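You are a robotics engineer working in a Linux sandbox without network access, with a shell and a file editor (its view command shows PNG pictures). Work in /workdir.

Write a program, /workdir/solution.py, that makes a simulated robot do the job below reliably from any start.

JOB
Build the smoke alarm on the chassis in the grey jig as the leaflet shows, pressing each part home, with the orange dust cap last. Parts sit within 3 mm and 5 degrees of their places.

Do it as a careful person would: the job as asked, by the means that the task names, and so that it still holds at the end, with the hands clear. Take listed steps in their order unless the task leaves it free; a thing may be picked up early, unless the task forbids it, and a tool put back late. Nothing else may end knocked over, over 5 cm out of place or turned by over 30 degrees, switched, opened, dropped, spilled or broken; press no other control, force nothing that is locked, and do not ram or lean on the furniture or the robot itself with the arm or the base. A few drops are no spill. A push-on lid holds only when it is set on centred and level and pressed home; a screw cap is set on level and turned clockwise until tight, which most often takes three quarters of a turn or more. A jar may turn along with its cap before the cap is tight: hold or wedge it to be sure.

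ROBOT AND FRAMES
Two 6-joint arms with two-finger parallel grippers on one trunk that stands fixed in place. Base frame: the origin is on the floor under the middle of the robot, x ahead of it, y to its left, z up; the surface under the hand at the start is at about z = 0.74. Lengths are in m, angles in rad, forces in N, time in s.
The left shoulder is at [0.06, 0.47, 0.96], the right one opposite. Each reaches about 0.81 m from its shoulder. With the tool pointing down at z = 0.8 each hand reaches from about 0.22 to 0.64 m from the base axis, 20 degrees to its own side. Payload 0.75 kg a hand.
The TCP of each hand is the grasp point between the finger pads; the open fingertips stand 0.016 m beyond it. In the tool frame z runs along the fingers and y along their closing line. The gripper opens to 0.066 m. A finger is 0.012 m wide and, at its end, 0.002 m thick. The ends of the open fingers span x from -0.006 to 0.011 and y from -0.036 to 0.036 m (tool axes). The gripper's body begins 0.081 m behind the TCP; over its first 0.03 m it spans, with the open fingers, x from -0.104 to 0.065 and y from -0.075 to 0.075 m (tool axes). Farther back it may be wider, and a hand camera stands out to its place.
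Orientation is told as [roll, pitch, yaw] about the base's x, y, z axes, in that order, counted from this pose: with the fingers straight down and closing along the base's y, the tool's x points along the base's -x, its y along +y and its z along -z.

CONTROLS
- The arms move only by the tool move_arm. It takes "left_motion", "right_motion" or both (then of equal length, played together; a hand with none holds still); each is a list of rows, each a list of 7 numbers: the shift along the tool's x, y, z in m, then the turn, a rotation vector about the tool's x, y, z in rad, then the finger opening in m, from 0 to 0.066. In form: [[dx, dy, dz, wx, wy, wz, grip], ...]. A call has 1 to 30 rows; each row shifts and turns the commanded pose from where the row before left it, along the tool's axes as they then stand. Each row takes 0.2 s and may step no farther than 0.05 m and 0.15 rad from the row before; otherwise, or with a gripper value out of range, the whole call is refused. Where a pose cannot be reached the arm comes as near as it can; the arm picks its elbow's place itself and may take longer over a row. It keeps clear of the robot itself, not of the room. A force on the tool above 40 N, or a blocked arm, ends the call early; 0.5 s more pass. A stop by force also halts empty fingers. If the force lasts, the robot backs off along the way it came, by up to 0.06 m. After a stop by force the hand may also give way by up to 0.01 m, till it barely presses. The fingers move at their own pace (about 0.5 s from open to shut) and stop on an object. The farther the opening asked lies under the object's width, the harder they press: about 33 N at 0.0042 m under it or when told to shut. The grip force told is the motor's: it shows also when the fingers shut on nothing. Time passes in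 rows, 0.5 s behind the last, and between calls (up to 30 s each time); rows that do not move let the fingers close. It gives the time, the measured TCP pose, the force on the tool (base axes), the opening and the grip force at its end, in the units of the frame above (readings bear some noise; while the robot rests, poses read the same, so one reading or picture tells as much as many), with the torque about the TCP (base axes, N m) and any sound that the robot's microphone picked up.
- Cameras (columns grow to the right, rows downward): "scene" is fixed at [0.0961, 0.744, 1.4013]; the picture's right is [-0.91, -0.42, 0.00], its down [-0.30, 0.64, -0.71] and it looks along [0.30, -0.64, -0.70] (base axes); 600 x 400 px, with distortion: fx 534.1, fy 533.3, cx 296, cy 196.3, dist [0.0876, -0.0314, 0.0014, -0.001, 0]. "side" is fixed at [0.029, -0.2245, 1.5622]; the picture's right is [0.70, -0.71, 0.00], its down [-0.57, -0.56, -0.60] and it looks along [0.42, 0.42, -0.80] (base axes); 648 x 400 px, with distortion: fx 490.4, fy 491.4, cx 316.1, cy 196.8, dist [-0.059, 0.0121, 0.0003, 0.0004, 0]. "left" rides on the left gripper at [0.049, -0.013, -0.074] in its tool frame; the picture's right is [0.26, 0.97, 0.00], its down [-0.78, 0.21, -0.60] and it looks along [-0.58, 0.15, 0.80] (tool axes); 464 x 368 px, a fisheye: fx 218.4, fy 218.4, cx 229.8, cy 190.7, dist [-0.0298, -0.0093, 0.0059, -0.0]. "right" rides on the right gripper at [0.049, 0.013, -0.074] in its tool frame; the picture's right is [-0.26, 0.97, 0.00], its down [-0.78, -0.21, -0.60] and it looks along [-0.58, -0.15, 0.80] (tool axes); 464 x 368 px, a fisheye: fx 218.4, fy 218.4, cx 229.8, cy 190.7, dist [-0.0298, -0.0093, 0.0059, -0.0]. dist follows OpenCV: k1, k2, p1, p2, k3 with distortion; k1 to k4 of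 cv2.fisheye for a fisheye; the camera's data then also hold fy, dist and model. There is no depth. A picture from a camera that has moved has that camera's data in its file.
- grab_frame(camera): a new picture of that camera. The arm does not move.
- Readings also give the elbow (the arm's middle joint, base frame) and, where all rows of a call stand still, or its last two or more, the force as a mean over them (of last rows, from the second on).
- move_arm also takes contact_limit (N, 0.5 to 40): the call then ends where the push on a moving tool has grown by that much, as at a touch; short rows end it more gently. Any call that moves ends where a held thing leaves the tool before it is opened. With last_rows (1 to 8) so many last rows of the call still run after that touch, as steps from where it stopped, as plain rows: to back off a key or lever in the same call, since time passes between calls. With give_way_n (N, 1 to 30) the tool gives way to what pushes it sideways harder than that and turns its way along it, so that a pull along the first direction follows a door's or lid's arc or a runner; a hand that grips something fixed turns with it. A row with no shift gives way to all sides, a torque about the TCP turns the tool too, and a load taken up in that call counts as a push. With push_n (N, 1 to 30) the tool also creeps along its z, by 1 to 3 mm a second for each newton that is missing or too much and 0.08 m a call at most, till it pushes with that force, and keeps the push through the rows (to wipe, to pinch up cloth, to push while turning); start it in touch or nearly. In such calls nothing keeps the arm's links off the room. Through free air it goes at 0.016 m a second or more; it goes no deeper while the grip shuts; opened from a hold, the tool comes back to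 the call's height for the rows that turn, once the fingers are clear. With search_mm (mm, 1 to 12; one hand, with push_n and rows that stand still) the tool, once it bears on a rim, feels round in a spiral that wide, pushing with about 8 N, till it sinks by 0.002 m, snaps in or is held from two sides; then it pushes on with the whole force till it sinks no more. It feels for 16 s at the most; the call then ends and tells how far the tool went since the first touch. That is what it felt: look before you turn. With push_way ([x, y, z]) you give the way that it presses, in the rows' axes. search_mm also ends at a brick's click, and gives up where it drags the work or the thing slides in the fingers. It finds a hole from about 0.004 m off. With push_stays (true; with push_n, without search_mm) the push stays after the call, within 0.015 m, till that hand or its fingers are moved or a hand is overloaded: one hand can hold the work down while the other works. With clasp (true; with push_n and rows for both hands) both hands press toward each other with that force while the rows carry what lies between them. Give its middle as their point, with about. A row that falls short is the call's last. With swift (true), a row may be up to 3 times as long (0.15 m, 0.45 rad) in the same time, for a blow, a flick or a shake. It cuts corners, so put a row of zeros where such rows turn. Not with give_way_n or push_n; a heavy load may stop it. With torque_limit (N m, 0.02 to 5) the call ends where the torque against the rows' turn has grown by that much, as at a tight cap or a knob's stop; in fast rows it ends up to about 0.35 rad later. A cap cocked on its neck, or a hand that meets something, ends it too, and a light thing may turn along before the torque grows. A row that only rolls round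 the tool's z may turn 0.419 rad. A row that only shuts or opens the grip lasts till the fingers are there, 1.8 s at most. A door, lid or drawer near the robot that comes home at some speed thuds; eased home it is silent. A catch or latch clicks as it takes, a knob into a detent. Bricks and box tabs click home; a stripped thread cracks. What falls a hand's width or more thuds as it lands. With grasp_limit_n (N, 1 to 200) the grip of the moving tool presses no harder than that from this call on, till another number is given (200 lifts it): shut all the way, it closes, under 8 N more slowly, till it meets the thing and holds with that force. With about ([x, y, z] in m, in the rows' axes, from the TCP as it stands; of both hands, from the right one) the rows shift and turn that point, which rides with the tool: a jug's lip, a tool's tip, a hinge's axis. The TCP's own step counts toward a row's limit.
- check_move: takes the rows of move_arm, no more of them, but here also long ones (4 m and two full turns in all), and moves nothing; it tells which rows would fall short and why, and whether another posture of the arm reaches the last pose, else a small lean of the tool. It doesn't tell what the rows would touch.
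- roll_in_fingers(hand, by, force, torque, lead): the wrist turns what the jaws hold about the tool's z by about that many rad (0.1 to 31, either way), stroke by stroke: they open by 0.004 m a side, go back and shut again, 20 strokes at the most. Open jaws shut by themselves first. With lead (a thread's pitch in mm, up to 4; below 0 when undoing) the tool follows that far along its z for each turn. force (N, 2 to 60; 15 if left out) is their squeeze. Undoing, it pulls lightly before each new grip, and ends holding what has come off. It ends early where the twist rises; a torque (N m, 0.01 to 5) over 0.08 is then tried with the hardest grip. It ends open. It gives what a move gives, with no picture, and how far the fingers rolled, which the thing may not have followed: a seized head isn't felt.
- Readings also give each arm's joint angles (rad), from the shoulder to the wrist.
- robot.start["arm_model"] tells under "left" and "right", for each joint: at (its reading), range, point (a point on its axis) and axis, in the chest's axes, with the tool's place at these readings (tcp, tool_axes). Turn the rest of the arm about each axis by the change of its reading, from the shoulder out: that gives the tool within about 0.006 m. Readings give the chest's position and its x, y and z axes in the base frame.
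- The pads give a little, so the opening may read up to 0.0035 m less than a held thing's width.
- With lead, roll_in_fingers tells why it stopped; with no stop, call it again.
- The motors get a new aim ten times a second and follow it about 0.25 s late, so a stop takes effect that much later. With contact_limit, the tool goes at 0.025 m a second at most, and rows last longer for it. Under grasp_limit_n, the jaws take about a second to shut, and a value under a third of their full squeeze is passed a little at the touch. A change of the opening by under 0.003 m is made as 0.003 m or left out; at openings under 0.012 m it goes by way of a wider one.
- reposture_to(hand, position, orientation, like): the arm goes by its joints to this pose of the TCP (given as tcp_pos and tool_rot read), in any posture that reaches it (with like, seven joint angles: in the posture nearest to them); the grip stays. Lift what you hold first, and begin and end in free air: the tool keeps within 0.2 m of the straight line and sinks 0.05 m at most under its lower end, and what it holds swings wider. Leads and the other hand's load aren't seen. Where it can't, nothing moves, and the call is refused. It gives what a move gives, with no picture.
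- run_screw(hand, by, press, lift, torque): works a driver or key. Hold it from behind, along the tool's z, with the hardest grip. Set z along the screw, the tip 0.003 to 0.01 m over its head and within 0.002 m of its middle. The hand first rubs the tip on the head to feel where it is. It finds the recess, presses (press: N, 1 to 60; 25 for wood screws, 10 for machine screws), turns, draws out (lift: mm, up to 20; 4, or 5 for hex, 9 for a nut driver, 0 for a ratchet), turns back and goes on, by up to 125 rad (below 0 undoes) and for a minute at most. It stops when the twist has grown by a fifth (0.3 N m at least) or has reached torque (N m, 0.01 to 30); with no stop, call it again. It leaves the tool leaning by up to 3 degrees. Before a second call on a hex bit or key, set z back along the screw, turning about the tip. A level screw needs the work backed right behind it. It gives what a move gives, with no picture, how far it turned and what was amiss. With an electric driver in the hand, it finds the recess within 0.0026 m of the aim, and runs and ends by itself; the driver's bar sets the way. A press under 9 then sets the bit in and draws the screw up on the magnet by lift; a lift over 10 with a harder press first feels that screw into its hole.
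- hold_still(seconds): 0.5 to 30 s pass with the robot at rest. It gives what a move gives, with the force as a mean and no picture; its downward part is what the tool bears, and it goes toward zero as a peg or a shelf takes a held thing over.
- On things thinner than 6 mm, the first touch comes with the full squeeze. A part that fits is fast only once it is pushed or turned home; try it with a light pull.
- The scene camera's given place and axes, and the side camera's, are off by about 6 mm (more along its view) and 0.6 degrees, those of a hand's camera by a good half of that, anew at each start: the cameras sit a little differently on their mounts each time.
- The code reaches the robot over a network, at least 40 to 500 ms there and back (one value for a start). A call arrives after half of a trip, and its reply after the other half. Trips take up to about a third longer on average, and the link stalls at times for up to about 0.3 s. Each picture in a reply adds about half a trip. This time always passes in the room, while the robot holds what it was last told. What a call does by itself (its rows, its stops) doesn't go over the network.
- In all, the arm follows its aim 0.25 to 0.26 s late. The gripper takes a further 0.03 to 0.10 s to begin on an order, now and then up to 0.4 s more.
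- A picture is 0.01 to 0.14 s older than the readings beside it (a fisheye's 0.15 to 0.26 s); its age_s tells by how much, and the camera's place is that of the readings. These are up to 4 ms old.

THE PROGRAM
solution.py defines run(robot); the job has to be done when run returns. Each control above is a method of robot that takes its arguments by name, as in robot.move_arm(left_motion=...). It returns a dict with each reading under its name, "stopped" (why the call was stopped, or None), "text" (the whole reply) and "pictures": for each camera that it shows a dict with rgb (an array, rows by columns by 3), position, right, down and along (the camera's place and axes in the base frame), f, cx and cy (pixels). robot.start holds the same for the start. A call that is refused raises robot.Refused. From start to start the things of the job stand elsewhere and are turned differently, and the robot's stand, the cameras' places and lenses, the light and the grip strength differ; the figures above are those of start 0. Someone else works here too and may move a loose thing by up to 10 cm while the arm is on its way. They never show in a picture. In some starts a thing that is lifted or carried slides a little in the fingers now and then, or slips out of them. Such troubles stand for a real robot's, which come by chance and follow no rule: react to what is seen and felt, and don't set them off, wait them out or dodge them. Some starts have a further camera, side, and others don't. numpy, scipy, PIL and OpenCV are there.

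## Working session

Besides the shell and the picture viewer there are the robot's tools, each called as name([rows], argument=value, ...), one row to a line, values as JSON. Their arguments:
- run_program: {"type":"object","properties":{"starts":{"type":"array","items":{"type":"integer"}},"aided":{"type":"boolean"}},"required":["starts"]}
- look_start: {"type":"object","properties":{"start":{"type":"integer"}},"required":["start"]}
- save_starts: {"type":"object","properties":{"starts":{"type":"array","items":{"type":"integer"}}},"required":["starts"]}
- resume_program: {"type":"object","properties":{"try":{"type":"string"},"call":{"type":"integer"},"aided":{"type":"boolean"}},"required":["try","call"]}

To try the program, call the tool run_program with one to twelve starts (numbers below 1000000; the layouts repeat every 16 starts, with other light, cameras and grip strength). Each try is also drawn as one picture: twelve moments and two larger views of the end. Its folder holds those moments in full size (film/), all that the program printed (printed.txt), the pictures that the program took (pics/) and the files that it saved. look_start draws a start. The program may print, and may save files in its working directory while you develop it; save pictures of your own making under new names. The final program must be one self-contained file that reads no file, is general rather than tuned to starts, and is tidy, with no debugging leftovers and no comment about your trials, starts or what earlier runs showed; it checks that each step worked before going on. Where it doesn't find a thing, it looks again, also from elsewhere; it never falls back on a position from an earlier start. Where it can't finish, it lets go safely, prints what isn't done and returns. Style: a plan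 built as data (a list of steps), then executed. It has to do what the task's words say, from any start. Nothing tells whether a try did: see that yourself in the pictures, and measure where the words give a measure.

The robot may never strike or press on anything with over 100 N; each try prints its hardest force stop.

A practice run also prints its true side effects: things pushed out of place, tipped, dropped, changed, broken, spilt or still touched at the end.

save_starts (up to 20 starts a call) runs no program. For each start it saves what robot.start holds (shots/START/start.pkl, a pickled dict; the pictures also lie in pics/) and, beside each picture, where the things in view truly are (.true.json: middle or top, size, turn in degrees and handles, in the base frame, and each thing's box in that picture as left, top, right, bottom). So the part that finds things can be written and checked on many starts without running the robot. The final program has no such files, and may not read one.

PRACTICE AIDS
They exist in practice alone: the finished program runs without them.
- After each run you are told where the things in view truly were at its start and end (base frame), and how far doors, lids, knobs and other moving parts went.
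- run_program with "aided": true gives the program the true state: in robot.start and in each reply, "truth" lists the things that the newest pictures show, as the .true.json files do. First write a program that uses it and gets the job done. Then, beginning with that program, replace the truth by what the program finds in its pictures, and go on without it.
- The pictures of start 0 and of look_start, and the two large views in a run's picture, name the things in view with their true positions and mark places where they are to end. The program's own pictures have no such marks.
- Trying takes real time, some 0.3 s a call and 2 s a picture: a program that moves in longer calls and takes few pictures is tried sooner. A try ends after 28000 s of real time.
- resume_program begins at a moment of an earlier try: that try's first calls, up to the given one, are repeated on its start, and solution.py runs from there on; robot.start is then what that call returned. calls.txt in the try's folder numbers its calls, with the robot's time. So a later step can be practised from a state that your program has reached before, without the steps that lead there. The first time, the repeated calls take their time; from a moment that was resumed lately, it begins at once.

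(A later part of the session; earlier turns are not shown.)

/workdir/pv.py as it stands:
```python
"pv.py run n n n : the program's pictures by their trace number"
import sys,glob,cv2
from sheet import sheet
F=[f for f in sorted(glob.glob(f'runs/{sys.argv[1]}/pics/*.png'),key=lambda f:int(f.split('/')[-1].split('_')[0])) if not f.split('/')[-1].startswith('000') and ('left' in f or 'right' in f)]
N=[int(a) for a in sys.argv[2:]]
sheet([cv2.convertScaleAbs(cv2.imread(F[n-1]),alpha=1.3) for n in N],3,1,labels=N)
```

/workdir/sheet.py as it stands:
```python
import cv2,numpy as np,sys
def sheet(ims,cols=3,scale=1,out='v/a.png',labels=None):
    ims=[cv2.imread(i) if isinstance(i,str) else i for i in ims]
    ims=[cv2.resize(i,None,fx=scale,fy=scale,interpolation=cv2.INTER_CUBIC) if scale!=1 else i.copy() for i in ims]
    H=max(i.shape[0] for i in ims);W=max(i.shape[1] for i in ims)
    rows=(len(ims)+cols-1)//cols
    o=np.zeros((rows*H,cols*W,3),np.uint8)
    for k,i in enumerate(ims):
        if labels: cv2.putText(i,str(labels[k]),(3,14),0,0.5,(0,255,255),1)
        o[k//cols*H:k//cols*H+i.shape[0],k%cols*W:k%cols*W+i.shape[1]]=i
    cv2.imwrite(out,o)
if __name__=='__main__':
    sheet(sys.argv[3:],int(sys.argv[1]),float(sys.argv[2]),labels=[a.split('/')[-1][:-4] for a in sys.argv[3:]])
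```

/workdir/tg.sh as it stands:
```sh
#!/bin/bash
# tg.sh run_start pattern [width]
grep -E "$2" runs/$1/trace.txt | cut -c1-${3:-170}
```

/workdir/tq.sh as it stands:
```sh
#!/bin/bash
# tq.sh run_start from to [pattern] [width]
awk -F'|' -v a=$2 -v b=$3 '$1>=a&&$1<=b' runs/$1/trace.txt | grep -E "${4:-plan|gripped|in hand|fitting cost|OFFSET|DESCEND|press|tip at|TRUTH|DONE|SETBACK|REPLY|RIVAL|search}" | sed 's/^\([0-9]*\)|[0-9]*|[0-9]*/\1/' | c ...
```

```bash
cd /workdir && grep -h -B0 -A0 'went since\|seek ' runs/02[0-9]*/trace.txt | cut -c1-330 | head -50; grep -n "def trace_reply" -A14 x0.py; grep -n "def trace_move" -A22 x0.py
```

```text
92|488|91 REPLY the left tool went since the first touch: [-0.0006, 0.0023, -0.0003]
92|488|91 seek 18 [2.5 -7.1 11.5] False
--
115|603|101 REPLY the left tool went since the first touch: [-0.0007, 0.0023, -0.0002]
115|603|101 seek 18 [2.9 -6.5 10] False
--
253|1233|168 REPLY the left tool went since the first touch: [0.0003, 0.0003, -0.0005] / stopped in row 3 (left hand): it sank and bears again, or is held from two sides; the commanded pose is now the measured one
253|1233|168 seek 18 [-2.7 2.1 3.2] False
--
273|1300|179 REPLY the left tool went since the first touch: [0.0, 0.0, -0.0009] / heard: snap / stopped in row 3 (left hand): it sank and bears again, or is held from two sides; the commanded pose is now the measured one
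273|1300|179 seek 18 [-3.8 1.8 1.6] True
--
110|668|108 REPLY the right tool went since the first touch: [0.0004, -0.0006, -0.0003]
110|668|108 seek 18 [-6.2 -3.7 10.2] False
--
306|1842|195 REPLY the right tool went since the first touch: [-0.0012, 0.0006, -0.0008]
306|1842|195 seek 18 [7.1 2.2 8.4] False
--
432|2443|251 REPLY the left tool went since the first touch: [0.0006, -0.0001, -0.0005]
432|2443|251 seek 9 [1.2 -2.9 11] False
--
100|545|92 REPLY the left tool went since the first touch: [-0.0003, 0.0025, -0.0002]
100|545|92 seek 18 [2.5 -7.4 9.7] False
--
196|1008|138 REPLY the left tool went since the first touch: [0.0001, -0.0004, -0.0009]
196|1008|138 seek 18 [4.9 -4.1 9.1] False
--
221|1125|151 REPLY the left tool went since the first touch: [-0.0003, -0.0004, -0.0039] / heard: snap / stopped in row 3 (left hand): it sank and bears again, or is held from two sides; the commanded pose is now the measured one
221|1125|151 seek 18 [3.4 -2.4 2.9] True
--
103|618|99 REPLY the left tool went since the first touch: [-0.0012, 0.0024, -0.0003]
103|618|99 seek 18 [3.8 -3.1 10.5] False
--
93|568|89 REPLY the left tool went since the first touch: [-0.0005, 0.0023, 0.0]
93|568|89 seek 18 [0.2 -5.4 10.7] False
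--
225|1220|155 REPLY the left tool went since the first touch: [0.0006, -0.0003, -0.0018] / heard: snap / stopped in row 3 (left hand): it sank and bears again, or is held from two sides; the commanded pose is now the measured one
225|1220|155 seek 18 [-3.2 1.9 3.6] True
--
146|874|125 REPLY the right tool went since the first touch: [-0.0019, 0.0016, 0.0]
146|874|125 seek 18 [5.5 4.5 7.7] False
--
250|1406|179 REPLY the right tool went since the first touch: [-0.0024, -0.0024, -0.0006]
250|1406|179 seek 18 [14.7 13.2 7.4] False
--
99|498|97 REPLY the right tool went since the first touch: [-0.0017, -0.0014, -0.0037] / heard: snap / stopped in row 3 (right hand): it sank and bears again, or is held from two sides; the commanded pose is now the measured one
99|498|97 seek 18 [-0.7 1.1 5] True
--
208|958|149 REPLY the right tool went since the first touch: [-0.0019, 0.0003, -0.0006]
208|958|149 seek 18 [7.2 -1.4 10] False
```

```bash
cd /workdir && ./tq.sh 026_start40 250 253 'mv|press|seek|DEPTH|TRUTH|REPLY|SETBACK' 220; ./tq.sh 026_start37 196 199 'mv|press|seek|DEPTH|TRUTH|REPLY|SETBACK' 220; ls runs/026_start37; grep -n "push_n" runs/026_start37/calls.txt | cut -c1-400 | head
```

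```text
250 DEPTH [0.7 -0.01 1.12] False
250 REPLY the right tool went since the first touch: [-0.0024, -0.0024, -0.0006]
250 seek 18 [14.7 13.2 7.4] False
251 DEPTH [0.18 -0.62 1.09] False
251 press 26 [15.1 14.6 23.6]
252 DEPTH [-8.27 -7.84 -3.47] False
252     mv r 4 [507 -112.2 35.5] err [-6.3 -11.8 -11] [-2.3 2.2 -0.4] F [-1.4 0 -4.6]
252     mv r 6 [387.3 -77.2 44.8] err [-3.6 -12 -7.7] [-2.1 2 0] F [2.5 2.5 1.5]
253 SETBACK the horn has turned in the fingers 
253     mv r 5 [386.6 -77.5 72.8] err [-0.1 0.2 2.8] [0.4 -0.2 -0.2] F [2.7 2.3 -3]
253     mv r 5 [329.4 -16.9 26] err [0.5 -1.7 0.1] [0.1 0.1 -0.6] F [-2.8 -6.3 0.8]
196 DEPTH [0.76 -0.4 0.33] False
196 REPLY the left tool went since the first touch: [0.0001, -0.0004, -0.0009]
196 seek 18 [4.9 -4.1 9.1] False
197 DEPTH [1.7 -1.47 -0.76] False
197 REPLY heard: snap
197 press 26 [13 -12.5 25]
198 DEPTH [0.96 -0.89 -1.89] True
198     mv l 4 [460.1 62.7 50.9] err [-4 2.4 -4] [0.4 0.8 -0.5] F [0.6 0 -3.9]
198 TRUTH horn [469 60 29] 19 0 est-truth [-0.4 0.5 0.6] z axis [0 0.01 1]
198     mv l 20 [288 -71.8 74.9] err [-5 5.5 -3.3] [0.6 0.3 -1] F [-3.9 8.7 -0.2]
199     mv l 23 [272.6 -96.2 75.6] err [0.7 -0.8 1.2] [-0.3 0 0.2] F [4.7 -8.4 -2.9]
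calls.txt
film
film.png
fits
fits.pkl
moves.pkl
pics
printed.txt
solution.py
survey.pkl
trace.txt
```

```bash
cd /workdir && grep -l "contact_limit" runs/*/solution.py | head; grep -l "reposture_to" runs/*/solution.py | head; grep -h "commanded pose" runs/*/trace.txt runs/*/printed.txt 2>/dev/null | sed 's/.*stopped in row [0-9]*//' | cut -c1-200 | sort | uniq -c | sort -rn | head -20; sed -n 540,550p runs/026_start37/calls.txt | cut -c1-250; sed -n 1,5p runs/026_start37/calls.txt | cut -c1-200
```

```text
runs/008_start0/solution.py
runs/008_start11/solution.py
runs/008_start13/solution.py
runs/018_start17/solution.py
runs/009_start0/solution.py
runs/009_start11/solution.py
runs/009_start13/solution.py
     27  (left hand): the force on the tool passed its limit at 40 N (the readings are from after the stop); the commanded pose is now the measured one
      9  (left hand): the force on the tool passed its limit at 42 N (the readings are from after the stop); the commanded pose is now the measured one
      8  (left hand): the force on the tool passed its limit at 44 N (the readings are from after the stop); the commanded pose is now the measured one
      8  (left hand): the force on the tool passed its limit at 41 N (the readings are from after the stop); the commanded pose is now the measured one
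      6  (left hand): the force on the tool passed its limit at 40 N (the readings are from after the stop); the commanded pose is now the measured one [left joints allow a turn about the tool's z of stops so
      4  (right hand): the force on the tool passed its limit at 40 N (the readings are from after the stop); the commanded pose is now the measured one
      4  (left hand): the held thing left the tool; the commanded pose is now the measured one
      4  (left hand): the force on the tool changed by as much as was asked; the commanded pose now lies on the row's line, as far along as the tool got
      4  (left hand): it sank and bears again, or is held from two sides; the commanded pose is now the measured one
      3  (left hand): the held thing left the tool; the commanded pose is now the measured one 
      2  (left hand): the force on the tool passed its limit at 48 N (the readings are from after the stop); the commanded pose is now the measured one
      2  (left hand): the force on the tool passed its limit at 45 N (the readings are from after the stop); the commanded pose is now the measured one
      2  (left hand): the force on the tool passed its limit at 43 N (the readings are from after the stop); the commanded pose is now the measured one
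      1  (right hand): the force on the tool passed its limit at 46 N (the readings are from after the stop); the commanded pose is now the measured one
      1  (right hand): the force on the tool passed its limit at 45 N (the readings are from after the stop); the commanded pose is now the measured one
      1  (right hand): it sank and bears again, or is held from two sides; the commanded pose is now the measured one']
      1  (right hand): it sank and bears again, or is held from two sides; the commanded pose is now the measured one
      1  (left hand): the force on the tool passed its limit at 52 N (the readings are from after the stop); the commanded pose is now the measured one
540 795.8 s move_arm
541 797.1 s move_arm
542 797.2 s grab_frame
543 799.1 s move_arm
544 800.5 s move_arm
545 802.2 s move_arm
546 804.6 s move_arm
547 804.8 s grab_frame
548 811.5 s move_arm
549 811.7 s grab_frame
550 818.2 s move_arm
1 3.8 s move_arm
2 4.0 s grab_frame
3 6.0 s move_arm
4 6.2 s grab_frame
5 8.3 s move_arm
```

```bash
cd /workdir && ./tq.sh 026_start37 350 408 'mv|press|seek|DEPTH|TRUTH|REPLY|SETBACK|DONE|tip at|OFFSET' 150 | grep -v "mv . [0-9]* .*err \[-\?[0-2]\.\?[0-9]* -\?[0-2]\.\?[0-9]* -\?[0-3]\.\?[0-9]*\]" | head -60; cat runs/026_start37/printed.txt | tail -20 | cut -c1-200
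```

```text
350 TRUTH cover [470 90 43] -89 0 est-truth [-0 -0.7 0.5] z axis [0 0.01 1]
352 tip at [0.79 -0.17 -1.38] lean 0.21
352 press 13 [-1.5 1.3 14.6]
352 tip at [0.68 0.85 -0.76] False
352 REPLY heard: snap
352 press 20 [5.6 -4.8 21.3]
352 tip at [0.8 0.31 -2.08] True
352 DONE cover True
352 TRUTH cover [470 90 42] -89 0 est-truth [-0.1 0.2 -0.1] z axis [0 0.01 1]
354 TRUTH dust cap [288 119 10] 2 0 est-truth [-0.1 -2.2 0.4] z axis [0 -0 1]
360 OFFSET [-1.52 -0.93 43.6] 0.11 False
361 OFFSET [0.67 -1.82 30.76] 0.17 False
362 OFFSET [0.36 -0.54 26.87] 0.24 False
363 OFFSET [-0.35 0.89 21.74] 0.63 False
364 OFFSET [0.06 0.78 21.41] 0.63 False
365 OFFSET [-0.25 -0.05 18.74] 0.71 False
366 OFFSET [0.13 -0.18 18.68] 0.72 False
367 OFFSET [0.79 -0.68 17.47] 0.73 False
368 OFFSET [-0.29 -0.36 16.92] 1.06 False
369 OFFSET [0.54 -1.14 15.85] 1.06 False
370 OFFSET [-0.95 0.7 14.84] 1.42 False
371 OFFSET [0.28 -0.44 14.4] 1.22 False
372 OFFSET [1.08 -0.98 11.8] 1.18 False
373 OFFSET [0.73 -0.59 7.74] 1.22 False
374 OFFSET [0.46 -1.05 3.64] 1.4 False
375 OFFSET [0.58 -1.24 2.68] 1.41 False
376 OFFSET [1.34 -1.4 0.25] 1.38 False
377 OFFSET [1.07 -1.31 -0.25] 1.4 False
377 press 8 [-4.6 5.7 11.2]
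378 DEPTH [0.6 -1.28 -1.09] False
380 TRUTH dust cap [470 90 58] -28 0 est-truth [0 -0.5 1.5] z axis [0.03 0.01 1]
382 tip at [0.9 -0.28 -1.45] lean 0.48
382 press 13 [-3.1 3.2 16.6]
382 tip at [0.73 -0.13 -0.61] False
382 press 20 [-4.3 4.1 22.4]
382 tip at [0.67 0.81 1.24] False
382 press 26 [-4.3 3.2 24.4]
382 tip at [-0.06 1.87 -0.6] False
382 press 32 [-5.2 4.9 29.4]
382 tip at [0.48 1.58 1.13] False
384 TRUTH dust cap [470 91 58] -28 0 est-truth [-0.3 -0.6 0.3] z axis [-0.01 0.03 1]
386 tip at [0.87 -0.02 -0.06] lean 1.2
386 press 13 [-1.3 1.6 15.2]
386 tip at [0.35 0.45 0.07] False
386 press 20 [4.2 -3.3 24.5]
386 tip at [1.29 -0.08 0.02] False
386 press 26 [4.3 -4.1 28.4]
386 tip at [1.12 0.4 0.24] False
386 press 32 [1.5 -1.8 34]
386 tip at [1.68 0.3 0.42] False
388 TRUTH dust cap [470 90 58] -28 0 est-truth [0.2 0.5 0.5] z axis [-0.02 0 1]
388     mv l 12 [472.7 89.6 98.9] err [0.3 1.1 4.6] [-0.2 0.2 0.1] F [0.2 0.1 -1.1]
394 OFFSET [-0.48 0.08 42.94] 0.29 False
395 OFFSET [1.12 -2.54 31.7] 0.55 False
396 OFFSET [0.45 -1.64 30.31] 0.18 False
397 OFFSET [-1.48 0.39 22.23] 0.42 False
398 OFFSET [-2.78 1.43 11.7] 0.99 False
399 OFFSET [0.68 -0.29 9.58] 0.91 False
400 OFFSET [1.57 -0.88 4.09] 1.26 False
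401 OFFSET [2.11 -1.06 1.24] 1.57 False
boar 33/186; sens 44/258; emit 44/246; cell 25/98; horn 27/120; cham 24/111; scre 33/132; pipe 34/132; plun 31/119; cove 32/149; Stopped, because it took too many moves. Not fitted: dust cap
```

```bash
cd /workdir && ./tq.sh 026_start37 386 396 'plan|gripped|in hand|TRUTH|REPLY|SETBACK|fitting' 170; grep -c REPLY runs/026_start37/trace.txt; grep "REPLY" runs/026_start37/trace.txt | cut -c1-90 | tail -8; python pv.py 026_start37 388 392 393 394 412 425; cat x0.py | grep -n "def trace_reply" -A12; grep -n "trace_reply" *.py | head -3
```

```text
388 TRUTH dust cap [470 90 58] -28 0 est-truth [0.2 0.5 0.5] z axis [-0.02 0 1]
388 plan dust cap left cost 0.01 0 via False
391 gripped 53.8 hand in part [-1.16 -0.45 7.58] [1.24 -0.09 0.92] lean 1.15
393 in hand [-0.4 -0.06 -3.01] [0.02 0.02 -1] 53.8
393 fitting cost 0.01 lean 1.65
9
100|545|92 REPLY the left tool went since the first touch: [-0.0003, 0.0025, -0.0002]
101|550|92 REPLY heard: snap
145|796|113 REPLY heard: snap
168|891|124 REPLY heard: snap
196|1008|138 REPLY the left tool went since the first touch: [0.0001, -0.0004, -0.0009]
197|1013|138 REPLY heard: snap
221|1125|151 REPLY the left tool went since the first touch: [-0.0003, -0.0004, -0.0039] /
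352|1660|215 REPLY heard: snap
dev.py:26:def trace_reply(reply):
solution.py:1146:            trace_reply(reply)  # dev
solution.py:2253:def trace_reply(reply):
```

View /workdir/v/a.png

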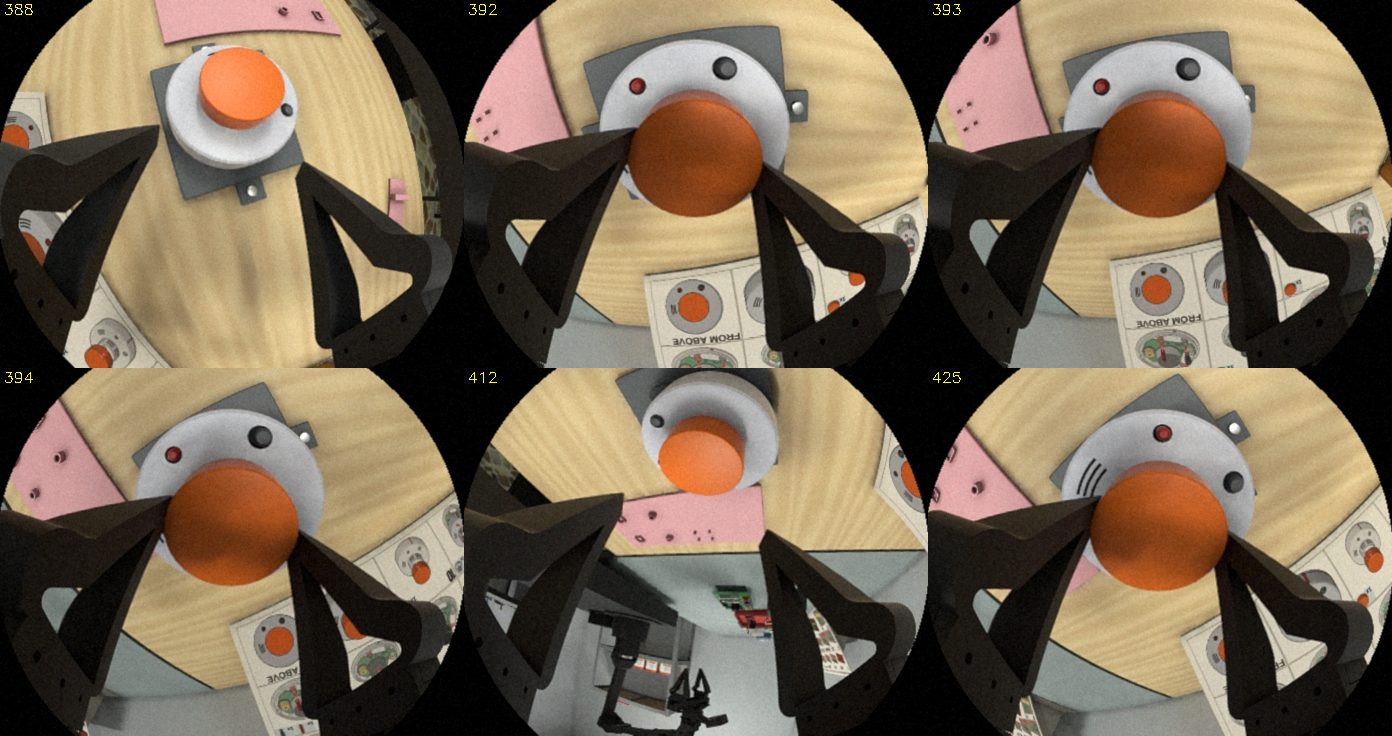

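```bash
cd /workdir && sed -n 1,75p dev.py; for d in runs/02[0-9]_*; do a=$(grep -c "heard: .*\(snap\|click\)" $d/trace.txt); b=$(grep -c "DONE.*True" $d/trace.txt); echo -n "$a/$b "; done; echo; grep -h "heard" runs/*/trace.txt | sed 's/.*heard: //; s/ \/.*//' | sort | uniq -c
```

```text
import pickle, time, os, traceback
class _T:
    f=None; n=0; t=0; views=[]; moves=[]; shots=[]; c0=time.process_time(); save=True
def _fmt(a):
    if isinstance(a,(float,np.floating)): return ('%.2f'%a).rstrip('0').rstrip('.')
    if isinstance(a,np.ndarray) and a.ndim==0: return _fmt(float(a))
    if isinstance(a,(list,tuple,np.ndarray)): return '['+' '.join(_fmt(x) for x in a)+']'
    return str(a)
def trace(*a):
    if _T.f is None: _T.f=open('trace.txt','w')
    print('%d|%.0f|%.0f'%(_T.n,_T.t,time.process_time()-_T.c0),*map(_fmt,a),file=_T.f,flush=True)
def trace_view(view):
    _T.n+=1; view.n=_T.n
def trace_fit(view,thing,matcher,fit,expected,pixels,others=(),doubt=None):
    _T.shots.append(dict(n=view.n,name=thing.name,held=bool(thing.holder),expected=expected,doubt=doubt,pose=fit.pose,camera=view.camera,gap=view.hand.gap,side=view.hand.side,fingers=view.hand.fingers.pose,edges=fit.edges,colour=fit.colour,others=[(o.name,view.pose_of(o)) for o in others if o is not thing and view.sees(o)]))
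    d=step_to(fit.pose,expected,apply(expected,thing.kind.middle)); R=view.camera[:3,:3]
    trace('  fit',view.n,thing.name,'held' if thing.holder else '','px',pixels,'e',fit.edges,'c',fit.colour,'d',(R@d[:3]/MM).round(1),(R@d[3:]/DEG).round(1))
    if _T.save and hasattr(matcher,'adapted'):
        P=100*matcher.paint(matcher.drawn(fit.pose),2,0.2)**(1/GAMMA)
        os.makedirs('fits',exist_ok=True)
        cv2.imwrite('fits/%03d_%s.jpg'%(view.n,thing.name.split()[-1]),np.clip(np.hstack([matcher.real,P])[:,:,::-1]*1.25,0,255).astype(np.uint8),[1,92])
def trace_move(hand,before,path,command,heading,stopped,free):
    d=step_to(hand.pose(),hand.pose(path[-1]),hand.pose()[:3,3])
    _T.moves.append(dict(side=hand.side,before=before,goal=path[-1],c0=command[0],c1=command[-1],heading=heading,after=hand.joints,n=len(path),stopped=stopped,free=free,force=hand.force,held=hand.held and hand.held.name))
    trace('    mv',hand.side[0],len(path),((hand.pose()[:3,3]-TABLE*UP)/MM).round(1),'err',(d[:3]/MM).round(1),(d[3:]/DEG).round(1),'F',hand.force)
def trace_reply(reply):
    _T.t=reply['time_s']; e=extra(reply)
    if e: trace('REPLY',e[:300])
def extra(reply):
    return ' / '.join(l for l in reply['text'].split('\n') if l and not l.startswith(('time_s','left_','right_','chest','left joints','right joints','truth','stops so far')))
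def trace_end():
    pickle.dump(_T.moves,open('moves.pkl','wb')); pickle.dump(_T.shots,open('fits.pkl','wb'))
4/4 3/3 1/1 3/3 1/1 1/1 2/2 7/7 4/4 2/2 / / 0/0 1/1 5/5 1/1 8/8 8/8 7/7 2/2 6/6 5/5 8/8 
      2 pop
     89 snap
      3 snap [left joints allow a turn about the tool's z of heard]
      1 snap [right joints allow a turn about the tool's z of heard]
      4 thud
      2 thud, thudgrep: runs/023_start24/trace.txt: No such file or directory
grep: runs/023_start24/trace.txt: No such file or directory
grep: runs/024_start24/trace.txt: No such file or directory
grep: runs/024_start24/trace.txt: No such file or directory
```

```bash
cd /workdir && ./tq.sh 026_start37 373 378 'creep|press|DEPTH|TRUTH|mv' 140 | tail -24
```

```text
373     creep 23 [0.7 -0.6 11.7] 0.17 lag [-0.7 -2.2 1.3] [-0.8 0.2 1.9]
373     creep 24 [0.5 -0.4 8.4] 0.22 lag [-0.5 -2.3 1.7] [-2.6 0.1 1.8]
374     creep 25 [0.5 -1 7.6] 0.21 lag [-1 -1.8 -0.5] [1.6 -2.6 3.7]
374     creep 26 [0.5 -1.3 7] 0.14 lag [-0.9 -1.6 -2.9] [-3.1 1.9 6]
375     creep 27 [0.6 -1.2 6.7] 0.19 lag [-1.1 -1.4 -5.7] [-4.2 2.8 8.9]
375     creep 28 [1.2 -1.2 5.1] 0.15 lag [-1.6 -1.5 -7.1] [-4.7 3.7 10.4]
376     creep 29 [1.3 -1.4 4.2] 0.13 lag [-2.1 -1.1 -9.5] [-2 0.9 12.5]
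377 press 8 [-4.6 5.7 11.2]
378 DEPTH [0.6 -1.28 -1.09] False
378     mv l 5 [473.5 87.3 86.6] err [-0.8 1.5 -0.8] [0.3 0.2 -0.4] F [-0.9 0.6 -2.7]
378     mv l 4 [478.3 73.9 132.3] err [1.3 -0.4 0.7] [0 -0.2 -0.1] F [8.5 -7.8 -0.9]
```

```bash
cd /workdir && ./tg.sh 026_start39 'DONE|SETBACK|plan |gripped|TRUTH (test|light)|search|RIVAL|heard' 150 | awk -F'|' '$1>215' | head -60; cat runs/026_start39/printed.txt | cut -c1-300 | tail -3
```

```text
225|1220|155 REPLY the left tool went since the first touch: [0.0006, -0.0003, -0.0018] / heard: snap / stopped in row 3 (left hand): it sank and bear
226|1227|156 DONE smoke chamber True
228|1237|157 plan insect screen left cost 1.42 0 via False
231|1264|158 gripped 37.1 hand in part [-0.57 0.7 10.36] [0.57 -0.7 0.14] lean 0.72
255|1349|170 DONE insect screen False
256|1353|171 RIVAL light pipe 0.41 test plunger 0.53
260|1374|173 search light pipe 0.5 [729 313 748]
261|1384|174 search light pipe 0.42 [305 -105 748]
262|1392|174 search light pipe 0.41 [659 57 748]
263|1398|175 search light pipe 0.37 [251 229 748]
272|1434|177 search light pipe 0.55 [303 -103 748]
273|1438|178 search light pipe 0.47 [569 427 748]
274|1446|179 RIVAL light pipe 0.31 test plunger 0.54
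274|1446|179 search light pipe 0.45 [487 437 748]
275|1451|179 search light pipe 0.42 [441 433 748]
284|1486|182 search light pipe 0.77 [299 -97 748]
286|1496|183 TRUTH light pipe [303 -107 21] 90 0 est-truth [-0.1 0.1 0.5] z axis [0 0 1]
286|1496|184 plan light pipe left cost 0.84 0.33 via False
289|1530|184 gripped 4.7 hand in part [0.58 -0.85 18.51] [-0.26 0.29 0.08] lean 15.21
316|1620|197 TRUTH light pipe [436 70 32] 112 0 est-truth [0.3 0.8 13] z axis [0.01 0.01 1]
317|1626|197 TRUTH light pipe [436 70 32] 112 0 est-truth [0.3 0.8 13] z axis [0.01 0.01 1]
317|1626|197 DONE light pipe False
317|1626|197 TRUTH light pipe [436 70 32] 112 0 est-truth [0.3 0.8 0.6] z axis [0.01 0.01 1]
321|1647|200 TRUTH test plunger [473 -89 16] 177 0 est-truth [82.1 520.9 36.4] z axis [-0.02 -0.01 1]
321|1647|200 plan test plunger left cost 0.01 0 via False
324|1672|200 gripped 0 hand in part [-0.28 0.27 17.1] [0.2 -0.32 2.41] lean 1.13
324|1672|200 SETBACK the fingers missed the test plunger 
326|1682|202 TRUTH test plunger [473 -89 16] 177 0 est-truth [66.8 533.6 22.6] z axis [0.54 -0.84 0]
326|1682|202 plan test plunger left cost 10.34 5.61 via False
327|1693|202 SETBACK the test plunger is not where it was 
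334|1730|206 search test plunger 0.6 [577 431 748]
336|1738|207 TRUTH test plunger [473 -89 16] 177 0 est-truth [100.7 505.8 29.9] z axis [0 0 -1]
336|1738|210 plan test plunger left cost 48.34 2.21 via [377 117 744.5]
339|1785|211 gripped 0 hand in part [1.48 5.11 32.49] [5.3 0.34 10.49] lean 39.42
339|1785|211 SETBACK the fingers missed the test plunger 
343|1808|213 TRUTH test plunger [473 -89 16] 177 0 est-truth [101.6 482.9 29.8] z axis [-0 0 1]
343|1808|213 plan test plunger left cost 0.02 0.01 via False
346|1845|214 gripped 23.8 hand in part [0.06 -0.92 16.19] [-0.07 0.92 3.31] lean 0.57
346|1845|214 SETBACK the fingers missed the test plunger 
348|1858|215 TRUTH test plunger [473 -89 16] 177 0 est-truth [96.5 466.8 -0.1] z axis [0 -0 1]
348|1858|215 plan test plunger left cost 0.03 0.02 via False
349|1863|215 SETBACK the test plunger is not where it was 
351|1874|216 TRUTH test plunger [473 -89 16] 177 0 est-truth [100.9 474.3 26.1] z axis [-0 0 1]
351|1874|216 plan test plunger left cost 0.03 0.02 via False
354|1909|217 gripped 0 hand in part [1.09 -1.89 20.29] [-1.09 1.89 -0.79] lean 0.82
354|1909|217 SETBACK the fingers missed the test plunger 
356|1919|218 TRUTH test plunger [473 -89 16] 177 0 est-truth [87.7 452.5 21.6] z axis [-0.47 -0.42 -0.78]
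356|1919|220 plan test plunger left cost 41.91 1.78 via [377 117 744.5]
359|1947|221 gripped 0 hand in part [0.5 9.25 22.68] [9.69 -1.34 -5.41] lean 32.28
359|1947|221 SETBACK the fingers missed the test plunger 
364|1966|223 search test plunger 0.53 [505 441 748]
366|1975|224 search test plunger 0.51 [369 -225 748]
367|1983|225 search test plunger 0.5 [323 -199 748]
369|1990|226 TRUTH test plunger [473 -89 16] 177 0 est-truth [-104.5 -85 -11.5] z axis [-1 -0.01 -0]
369|1990|226 plan test plunger right cost 16.15 3.78 via False
372|2017|227 gripped 0 hand in part [1.82 -0.4 20.08] [-1.89 -1.88 -0.28] lean 38.32
372|2017|227 SETBACK the fingers missed the test plunger 
374|2029|228 TRUTH test plunger [473 -89 16] 177 0 est-truth [-56.7 -86.8 -11.4] z axis [-1 0.02 0]
374|2029|229 plan test plunger right cost 14.16 9.12 via False
377|2056|229 gripped 0 hand in part [1.02 -0.38 21.65] [-0.35 -1.02 -0.38] lean 45
boar 25/174; sens 45/289; emit 45/266; cell 27/114; horn 30/123; cham 29/144; scre 29/122; pipe 62/277; Stopped, because the fingers missed the test plunger. Not fitted: test plunger, cover, dust cap
```

```bash
cd /workdir && ./tg.sh 026_start39 'stock|fixture' 150 | head -20; grep -h "TRUTH test plunger" runs/026_start39/trace.txt | head -2; ./tq.sh 026_start39 255 260 'recognise|fit |RIVAL|rest' 170 | head -12; ./tq.sh 026_start39 318 321 'recognise|fit |RIVAL|rest|search' 170;  python pv.py 026_start39 13 14 15 16 256 320; cat src/g_survey.py
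```

```text
25|117|18 fixture parts holder 0.55 [335 -71] -89
25|117|23 fixture board rest 0.33 [233 249] 126
25|117|29 stock cover 0.57 [517.66 264.89 764.57]
25|117|34 stock circuit board 0.67 [291.06 172.12 747.36]
25|117|36 stock dust cap 0.82 [385.34 333.77 750.4]
25|117|39 stock smoke chamber 0.67 [360.99 -110.5 758.87]
25|117|42 stock insect screen 0.65 [344.66 85.11 749.5]
25|117|44 stock cell 0.62 [291.24 -70.08 754]
25|117|48 stock test plunger 0.51 [473.69 -84.52 756]
25|117|51 stock light pipe 0.71 [304.35 -104.53 761.5]
25|117|61 stock yellow sensor 0.67 [511.42 -15.5 744.1]
25|117|61 stock blue emitter 0.71 [282.24 58 744.1]
25|117|61 stock horn 0.75 [567.31 136.92 747]
321|1647|200 TRUTH test plunger [473 -89 16] 177 0 est-truth [82.1 520.9 36.4] z axis [-0.02 -0.01 1]
326|1682|202 TRUTH test plunger [473 -89 16] 177 0 est-truth [66.8 533.6 22.6] z axis [0.54 -0.84 0]
255   fit 255 chassis  px 2.52 e 0.9 c 0.93 d [0.3 -1 -0.3] [0.2 0.3 0.1]
255   fit 255 circuit board  px 0.98 e 0.85 c 0.94 d [-0.3 -0.1 0.1] [0.6 -0.7 -0.4]
255   fit 255 insect screen  px 5.63 e 0.92 c 0.89 d [-0.6 0.4 2.6] [2.5 -0.6 -1.5]
256   recognise light pipe [[0.58 0.41] [0.1 0.02] [0.1 0.02]]
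256   recognise test plunger [[0.71 0.53] [0.69 0.46] [0.26 0.11]]
256 RIVAL light pipe 0.41 test plunger 0.53
257   recognise light pipe [[0.08 0.01] [0.08 0.01] [0.46 0.07]]
318   recognise test plunger [[0.94 0.48] [0.84 0.55] [0.95 0.48]]
319   fit 319 test plunger  px 16.48 e 0.16 c 0.34 d [-5.9 -14.9 11.5] [29.8 11.5 0.7]
320   recognise test plunger [[0.94 0.42] [0.95 0.43] [0.91 0.42] [0.79 0.45] [0.68 0.34]]
321   fit 321 test plunger  px 16.35 e 0.8 c 0.89 d [-8.8 0.9 32.4] [-6.6 12.1 7.5]
321 rest test plunger [23.24] 37.46 [-26.8 -14.49 0]
321 rest test plunger [207.05] 36.37 [-0.7 1.22 0]
from f_planner import *  # dev

# ---------------------------------------------------------------- the table from above

PITCH = 2 * MM
GRID = np.stack(np.meshgrid(*[np.arange(low + PITCH / 2, high, PITCH) for low, high in AREA.T], TABLE + 8 * MM,
                            indexing="ij"), -1)[:, :, 0]
OVERHEAD = View({"rgb": np.zeros((160, 160, 3)), "f": 1 / PITCH, "cx": 79.5, "cy": 79.5, "position": (0, 0, TABLE + 1),
                 "right": (0, 1, 0), "down": (1, 0, 0), "along": (0, 0, -1)})


def hues(tones):
    """Tones with their common part, the brightness, played down."""
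    return tones - 0.85 * tones.mean(-1, keepdims=True)


def square(side):
    return np.ones((int(side / PITCH) | 1,) * 2, np.uint8)


class Chart:
    """Pictures of the hands' cameras laid flat on the table and joined."""

    def __init__(self, views):
        self.views, self.weights = views, []
        self.bare = np.zeros(GRID.shape[:2], bool)
        total, summed = np.full(self.bare.shape, 1e-6, np.float32), np.zeros(GRID.shape, np.float32)
        for view in views:
            X = apply(inv(view.camera), GRID)
            pixels = view.lens.project(X).astype(np.float32)
            fingers = Canvas(view, (0, 0, *view.lens.size), 1).draw([(view.fingers, view.hand.fingers.pose)])
            shown = cv2.erode((view.lens.clear & (fingers.face == 0)).astype(np.uint8), disc(5), borderValue=0)
            fade = np.minimum(cv2.distanceTransform(shown, cv2.DIST_L2, 3) / 15, 1)
            layer = cv2.remap(tone(view.rgb), pixels, None, cv2.INTER_LINEAR)
            weight = cv2.remap(fade, pixels, None, cv2.INTER_LINEAR) * (0.3 / norm(X).astype(np.float32)) ** 10
            both = np.minimum(weight, total) > 0.01
            if both.any():
                layer -= np.median(layer[both] - summed[both] / total[both, None], 0)
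            summed += layer * weight[..., None]
            total += weight
            self.weights.append(weight)
            self.bare |= cv2.remap(self.plain(view, shown), pixels, None, cv2.INTER_NEAREST) > 0
        self.seen = total > 1e-3
        self.image = summed / total[..., None]
        self.image[~self.seen] = np.median(self.image[self.seen], 0)

    @staticmethod
    def plain(view, shown):
        """The wide, even stretches of a picture."""
        soft = blur(tone(view.rgb), 1.3)
        slope = norm(np.dstack([cv2.Sobel(soft, -1, 1, 0), cv2.Sobel(soft, -1, 0, 1)])) / 8
        even = (slope < 0.03) & (view.rgb.max(-1) > 50) & (view.rgb.min(-1) < 235)
        even = cv2.erode(even.astype(np.uint8), disc(3)) & shown
        _, labels, stats, _ = cv2.connectedComponentsWithStats(even, connectivity=4)
        return cv2.dilate(even & (stats[:, cv2.CC_STAT_AREA] > 3000)[labels], disc(4))

    def views_of(self, place):
        """The views that show the place, the best first."""
        cell = tuple(np.clip(((place[:2] - AREA[0]) / PITCH).astype(int), 0, np.array(self.bare.shape) - 1))
        order = np.argsort([-weight[cell] for weight in self.weights])
        return [self.views[i] for i in order if self.weights[i][cell] > 1e-3]

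    def resemblance(self, kind, poses, sigma):
        """How much each cell looks like the kind from above, pose by pose."""
        half = int(kind.radius / PITCH + 2 * sigma + 2)
        window = (80 - half, 80 - half, 80 + half, 80 + half)
        disk = cv2.circle(np.zeros((2 * half,) * 2, np.float32), (half, half), half, 1, -1)
        picture = cv2.copyMakeBorder(band(hues(self.image), sigma), half, half - 1, half, half - 1, cv2.BORDER_CONSTANT)
        energy = cv2.matchTemplate((picture * picture).sum(-1), disk, cv2.TM_CCORR)
        for pose in poses:
            canvas = Canvas(OVERHEAD, window, 2).draw([(kind.solids, inv(OVERHEAD.camera) @ pose)])
            cover = canvas.cover()
            outline = cv2.convexHull(cv2.findNonZero((cover > 0.2).astype(np.uint8)))
            lit = (1 - cover) * (1 - 0.35 * blur(cv2.fillConvexPoly(0 * cover, outline, 1), 2))
            match = 0
            for ground in (WOOD, PINK) if kind.radius < 0.04 else (WOOD,):
                model = canvas.image(canvas.dyed(ground)) + lit[..., None] * np.float32(ground)
                model = band(hues(tone(model)), sigma) * disk[..., None]
                both = 2 * cv2.matchTemplate(picture, model, cv2.TM_CCORR) / (energy + (model * model).sum())
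                match = np.maximum(match, both)
            yield match * self.seen

    def candidates(self, kind, odds, count):
        """The places that look most like the kind, weighted by the odds, with their scores."""
        sigma = max(0.9, kind.radius / PITCH / 14)
        best = odds * functools.reduce(np.maximum, self.resemblance(kind, kind.ways_to_rest(step=60), sigma))
        places = []
        for _ in range(count):
            cell = np.unravel_index(best.argmax(), best.shape)
            places.append((float(best[cell]), GRID[cell]))
            best = best * (norm(GRID - GRID[cell]) > max(kind.radius, 0.016))
        return places

    def fixture(self, kind, odds):
        """The score and pose of a wide, flat thing that looks nearly the same from both ends."""
        yaws, scores = np.arange(0, 180, 10) * DEG, []
        for sigma in (kind.radius / PITCH / 14, 1.0):
            maps = odds * np.array(list(self.resemblance(kind, [kind.resting(STANDING, yaw) for yaw in yaws], sigma)))
            index, *cell = np.unravel_index(maps.argmax(), maps.shape)
            yaw, place = yaws[index], GRID[tuple(cell)]
            yaws = yaw + np.add.outer((0, 180), np.arange(-7, 8)).ravel() * DEG
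            odds = norm(GRID - place) < 0.02
            scores.append(maps.max())
        return scores[0], kind.resting(STANDING, yaw, place)


def footprints(things, margin):
    covered = Relief(bare_table(), things).fine[::2, ::2] > TABLE
    return cv2.dilate(covered.astype(np.uint8), disc(margin / PITCH)) > 0


def unknown_heights(explained):
    """Unknown things are taken as 6 cm high and, if they are wide, as rising away from the robot like the leaflet."""
    on_table = np.logical_or.accumulate(explained & (GRID[..., 0] > 0.2))
    unknown = cv2.morphologyEx((on_table & ~explained).astype(np.uint8), cv2.MORPH_OPEN, square(0.03))
    wide = cv2.dilate(cv2.morphologyEx(unknown, cv2.MORPH_OPEN, square(0.15)), square(0.008))
    height = np.maximum(0.06 * unknown, np.minimum(1.4 * PITCH * np.cumsum(wide, 0) * wide, 0.27))
    return TABLE + np.kron(height, np.ones((2, 2))).astype(np.float32)
```

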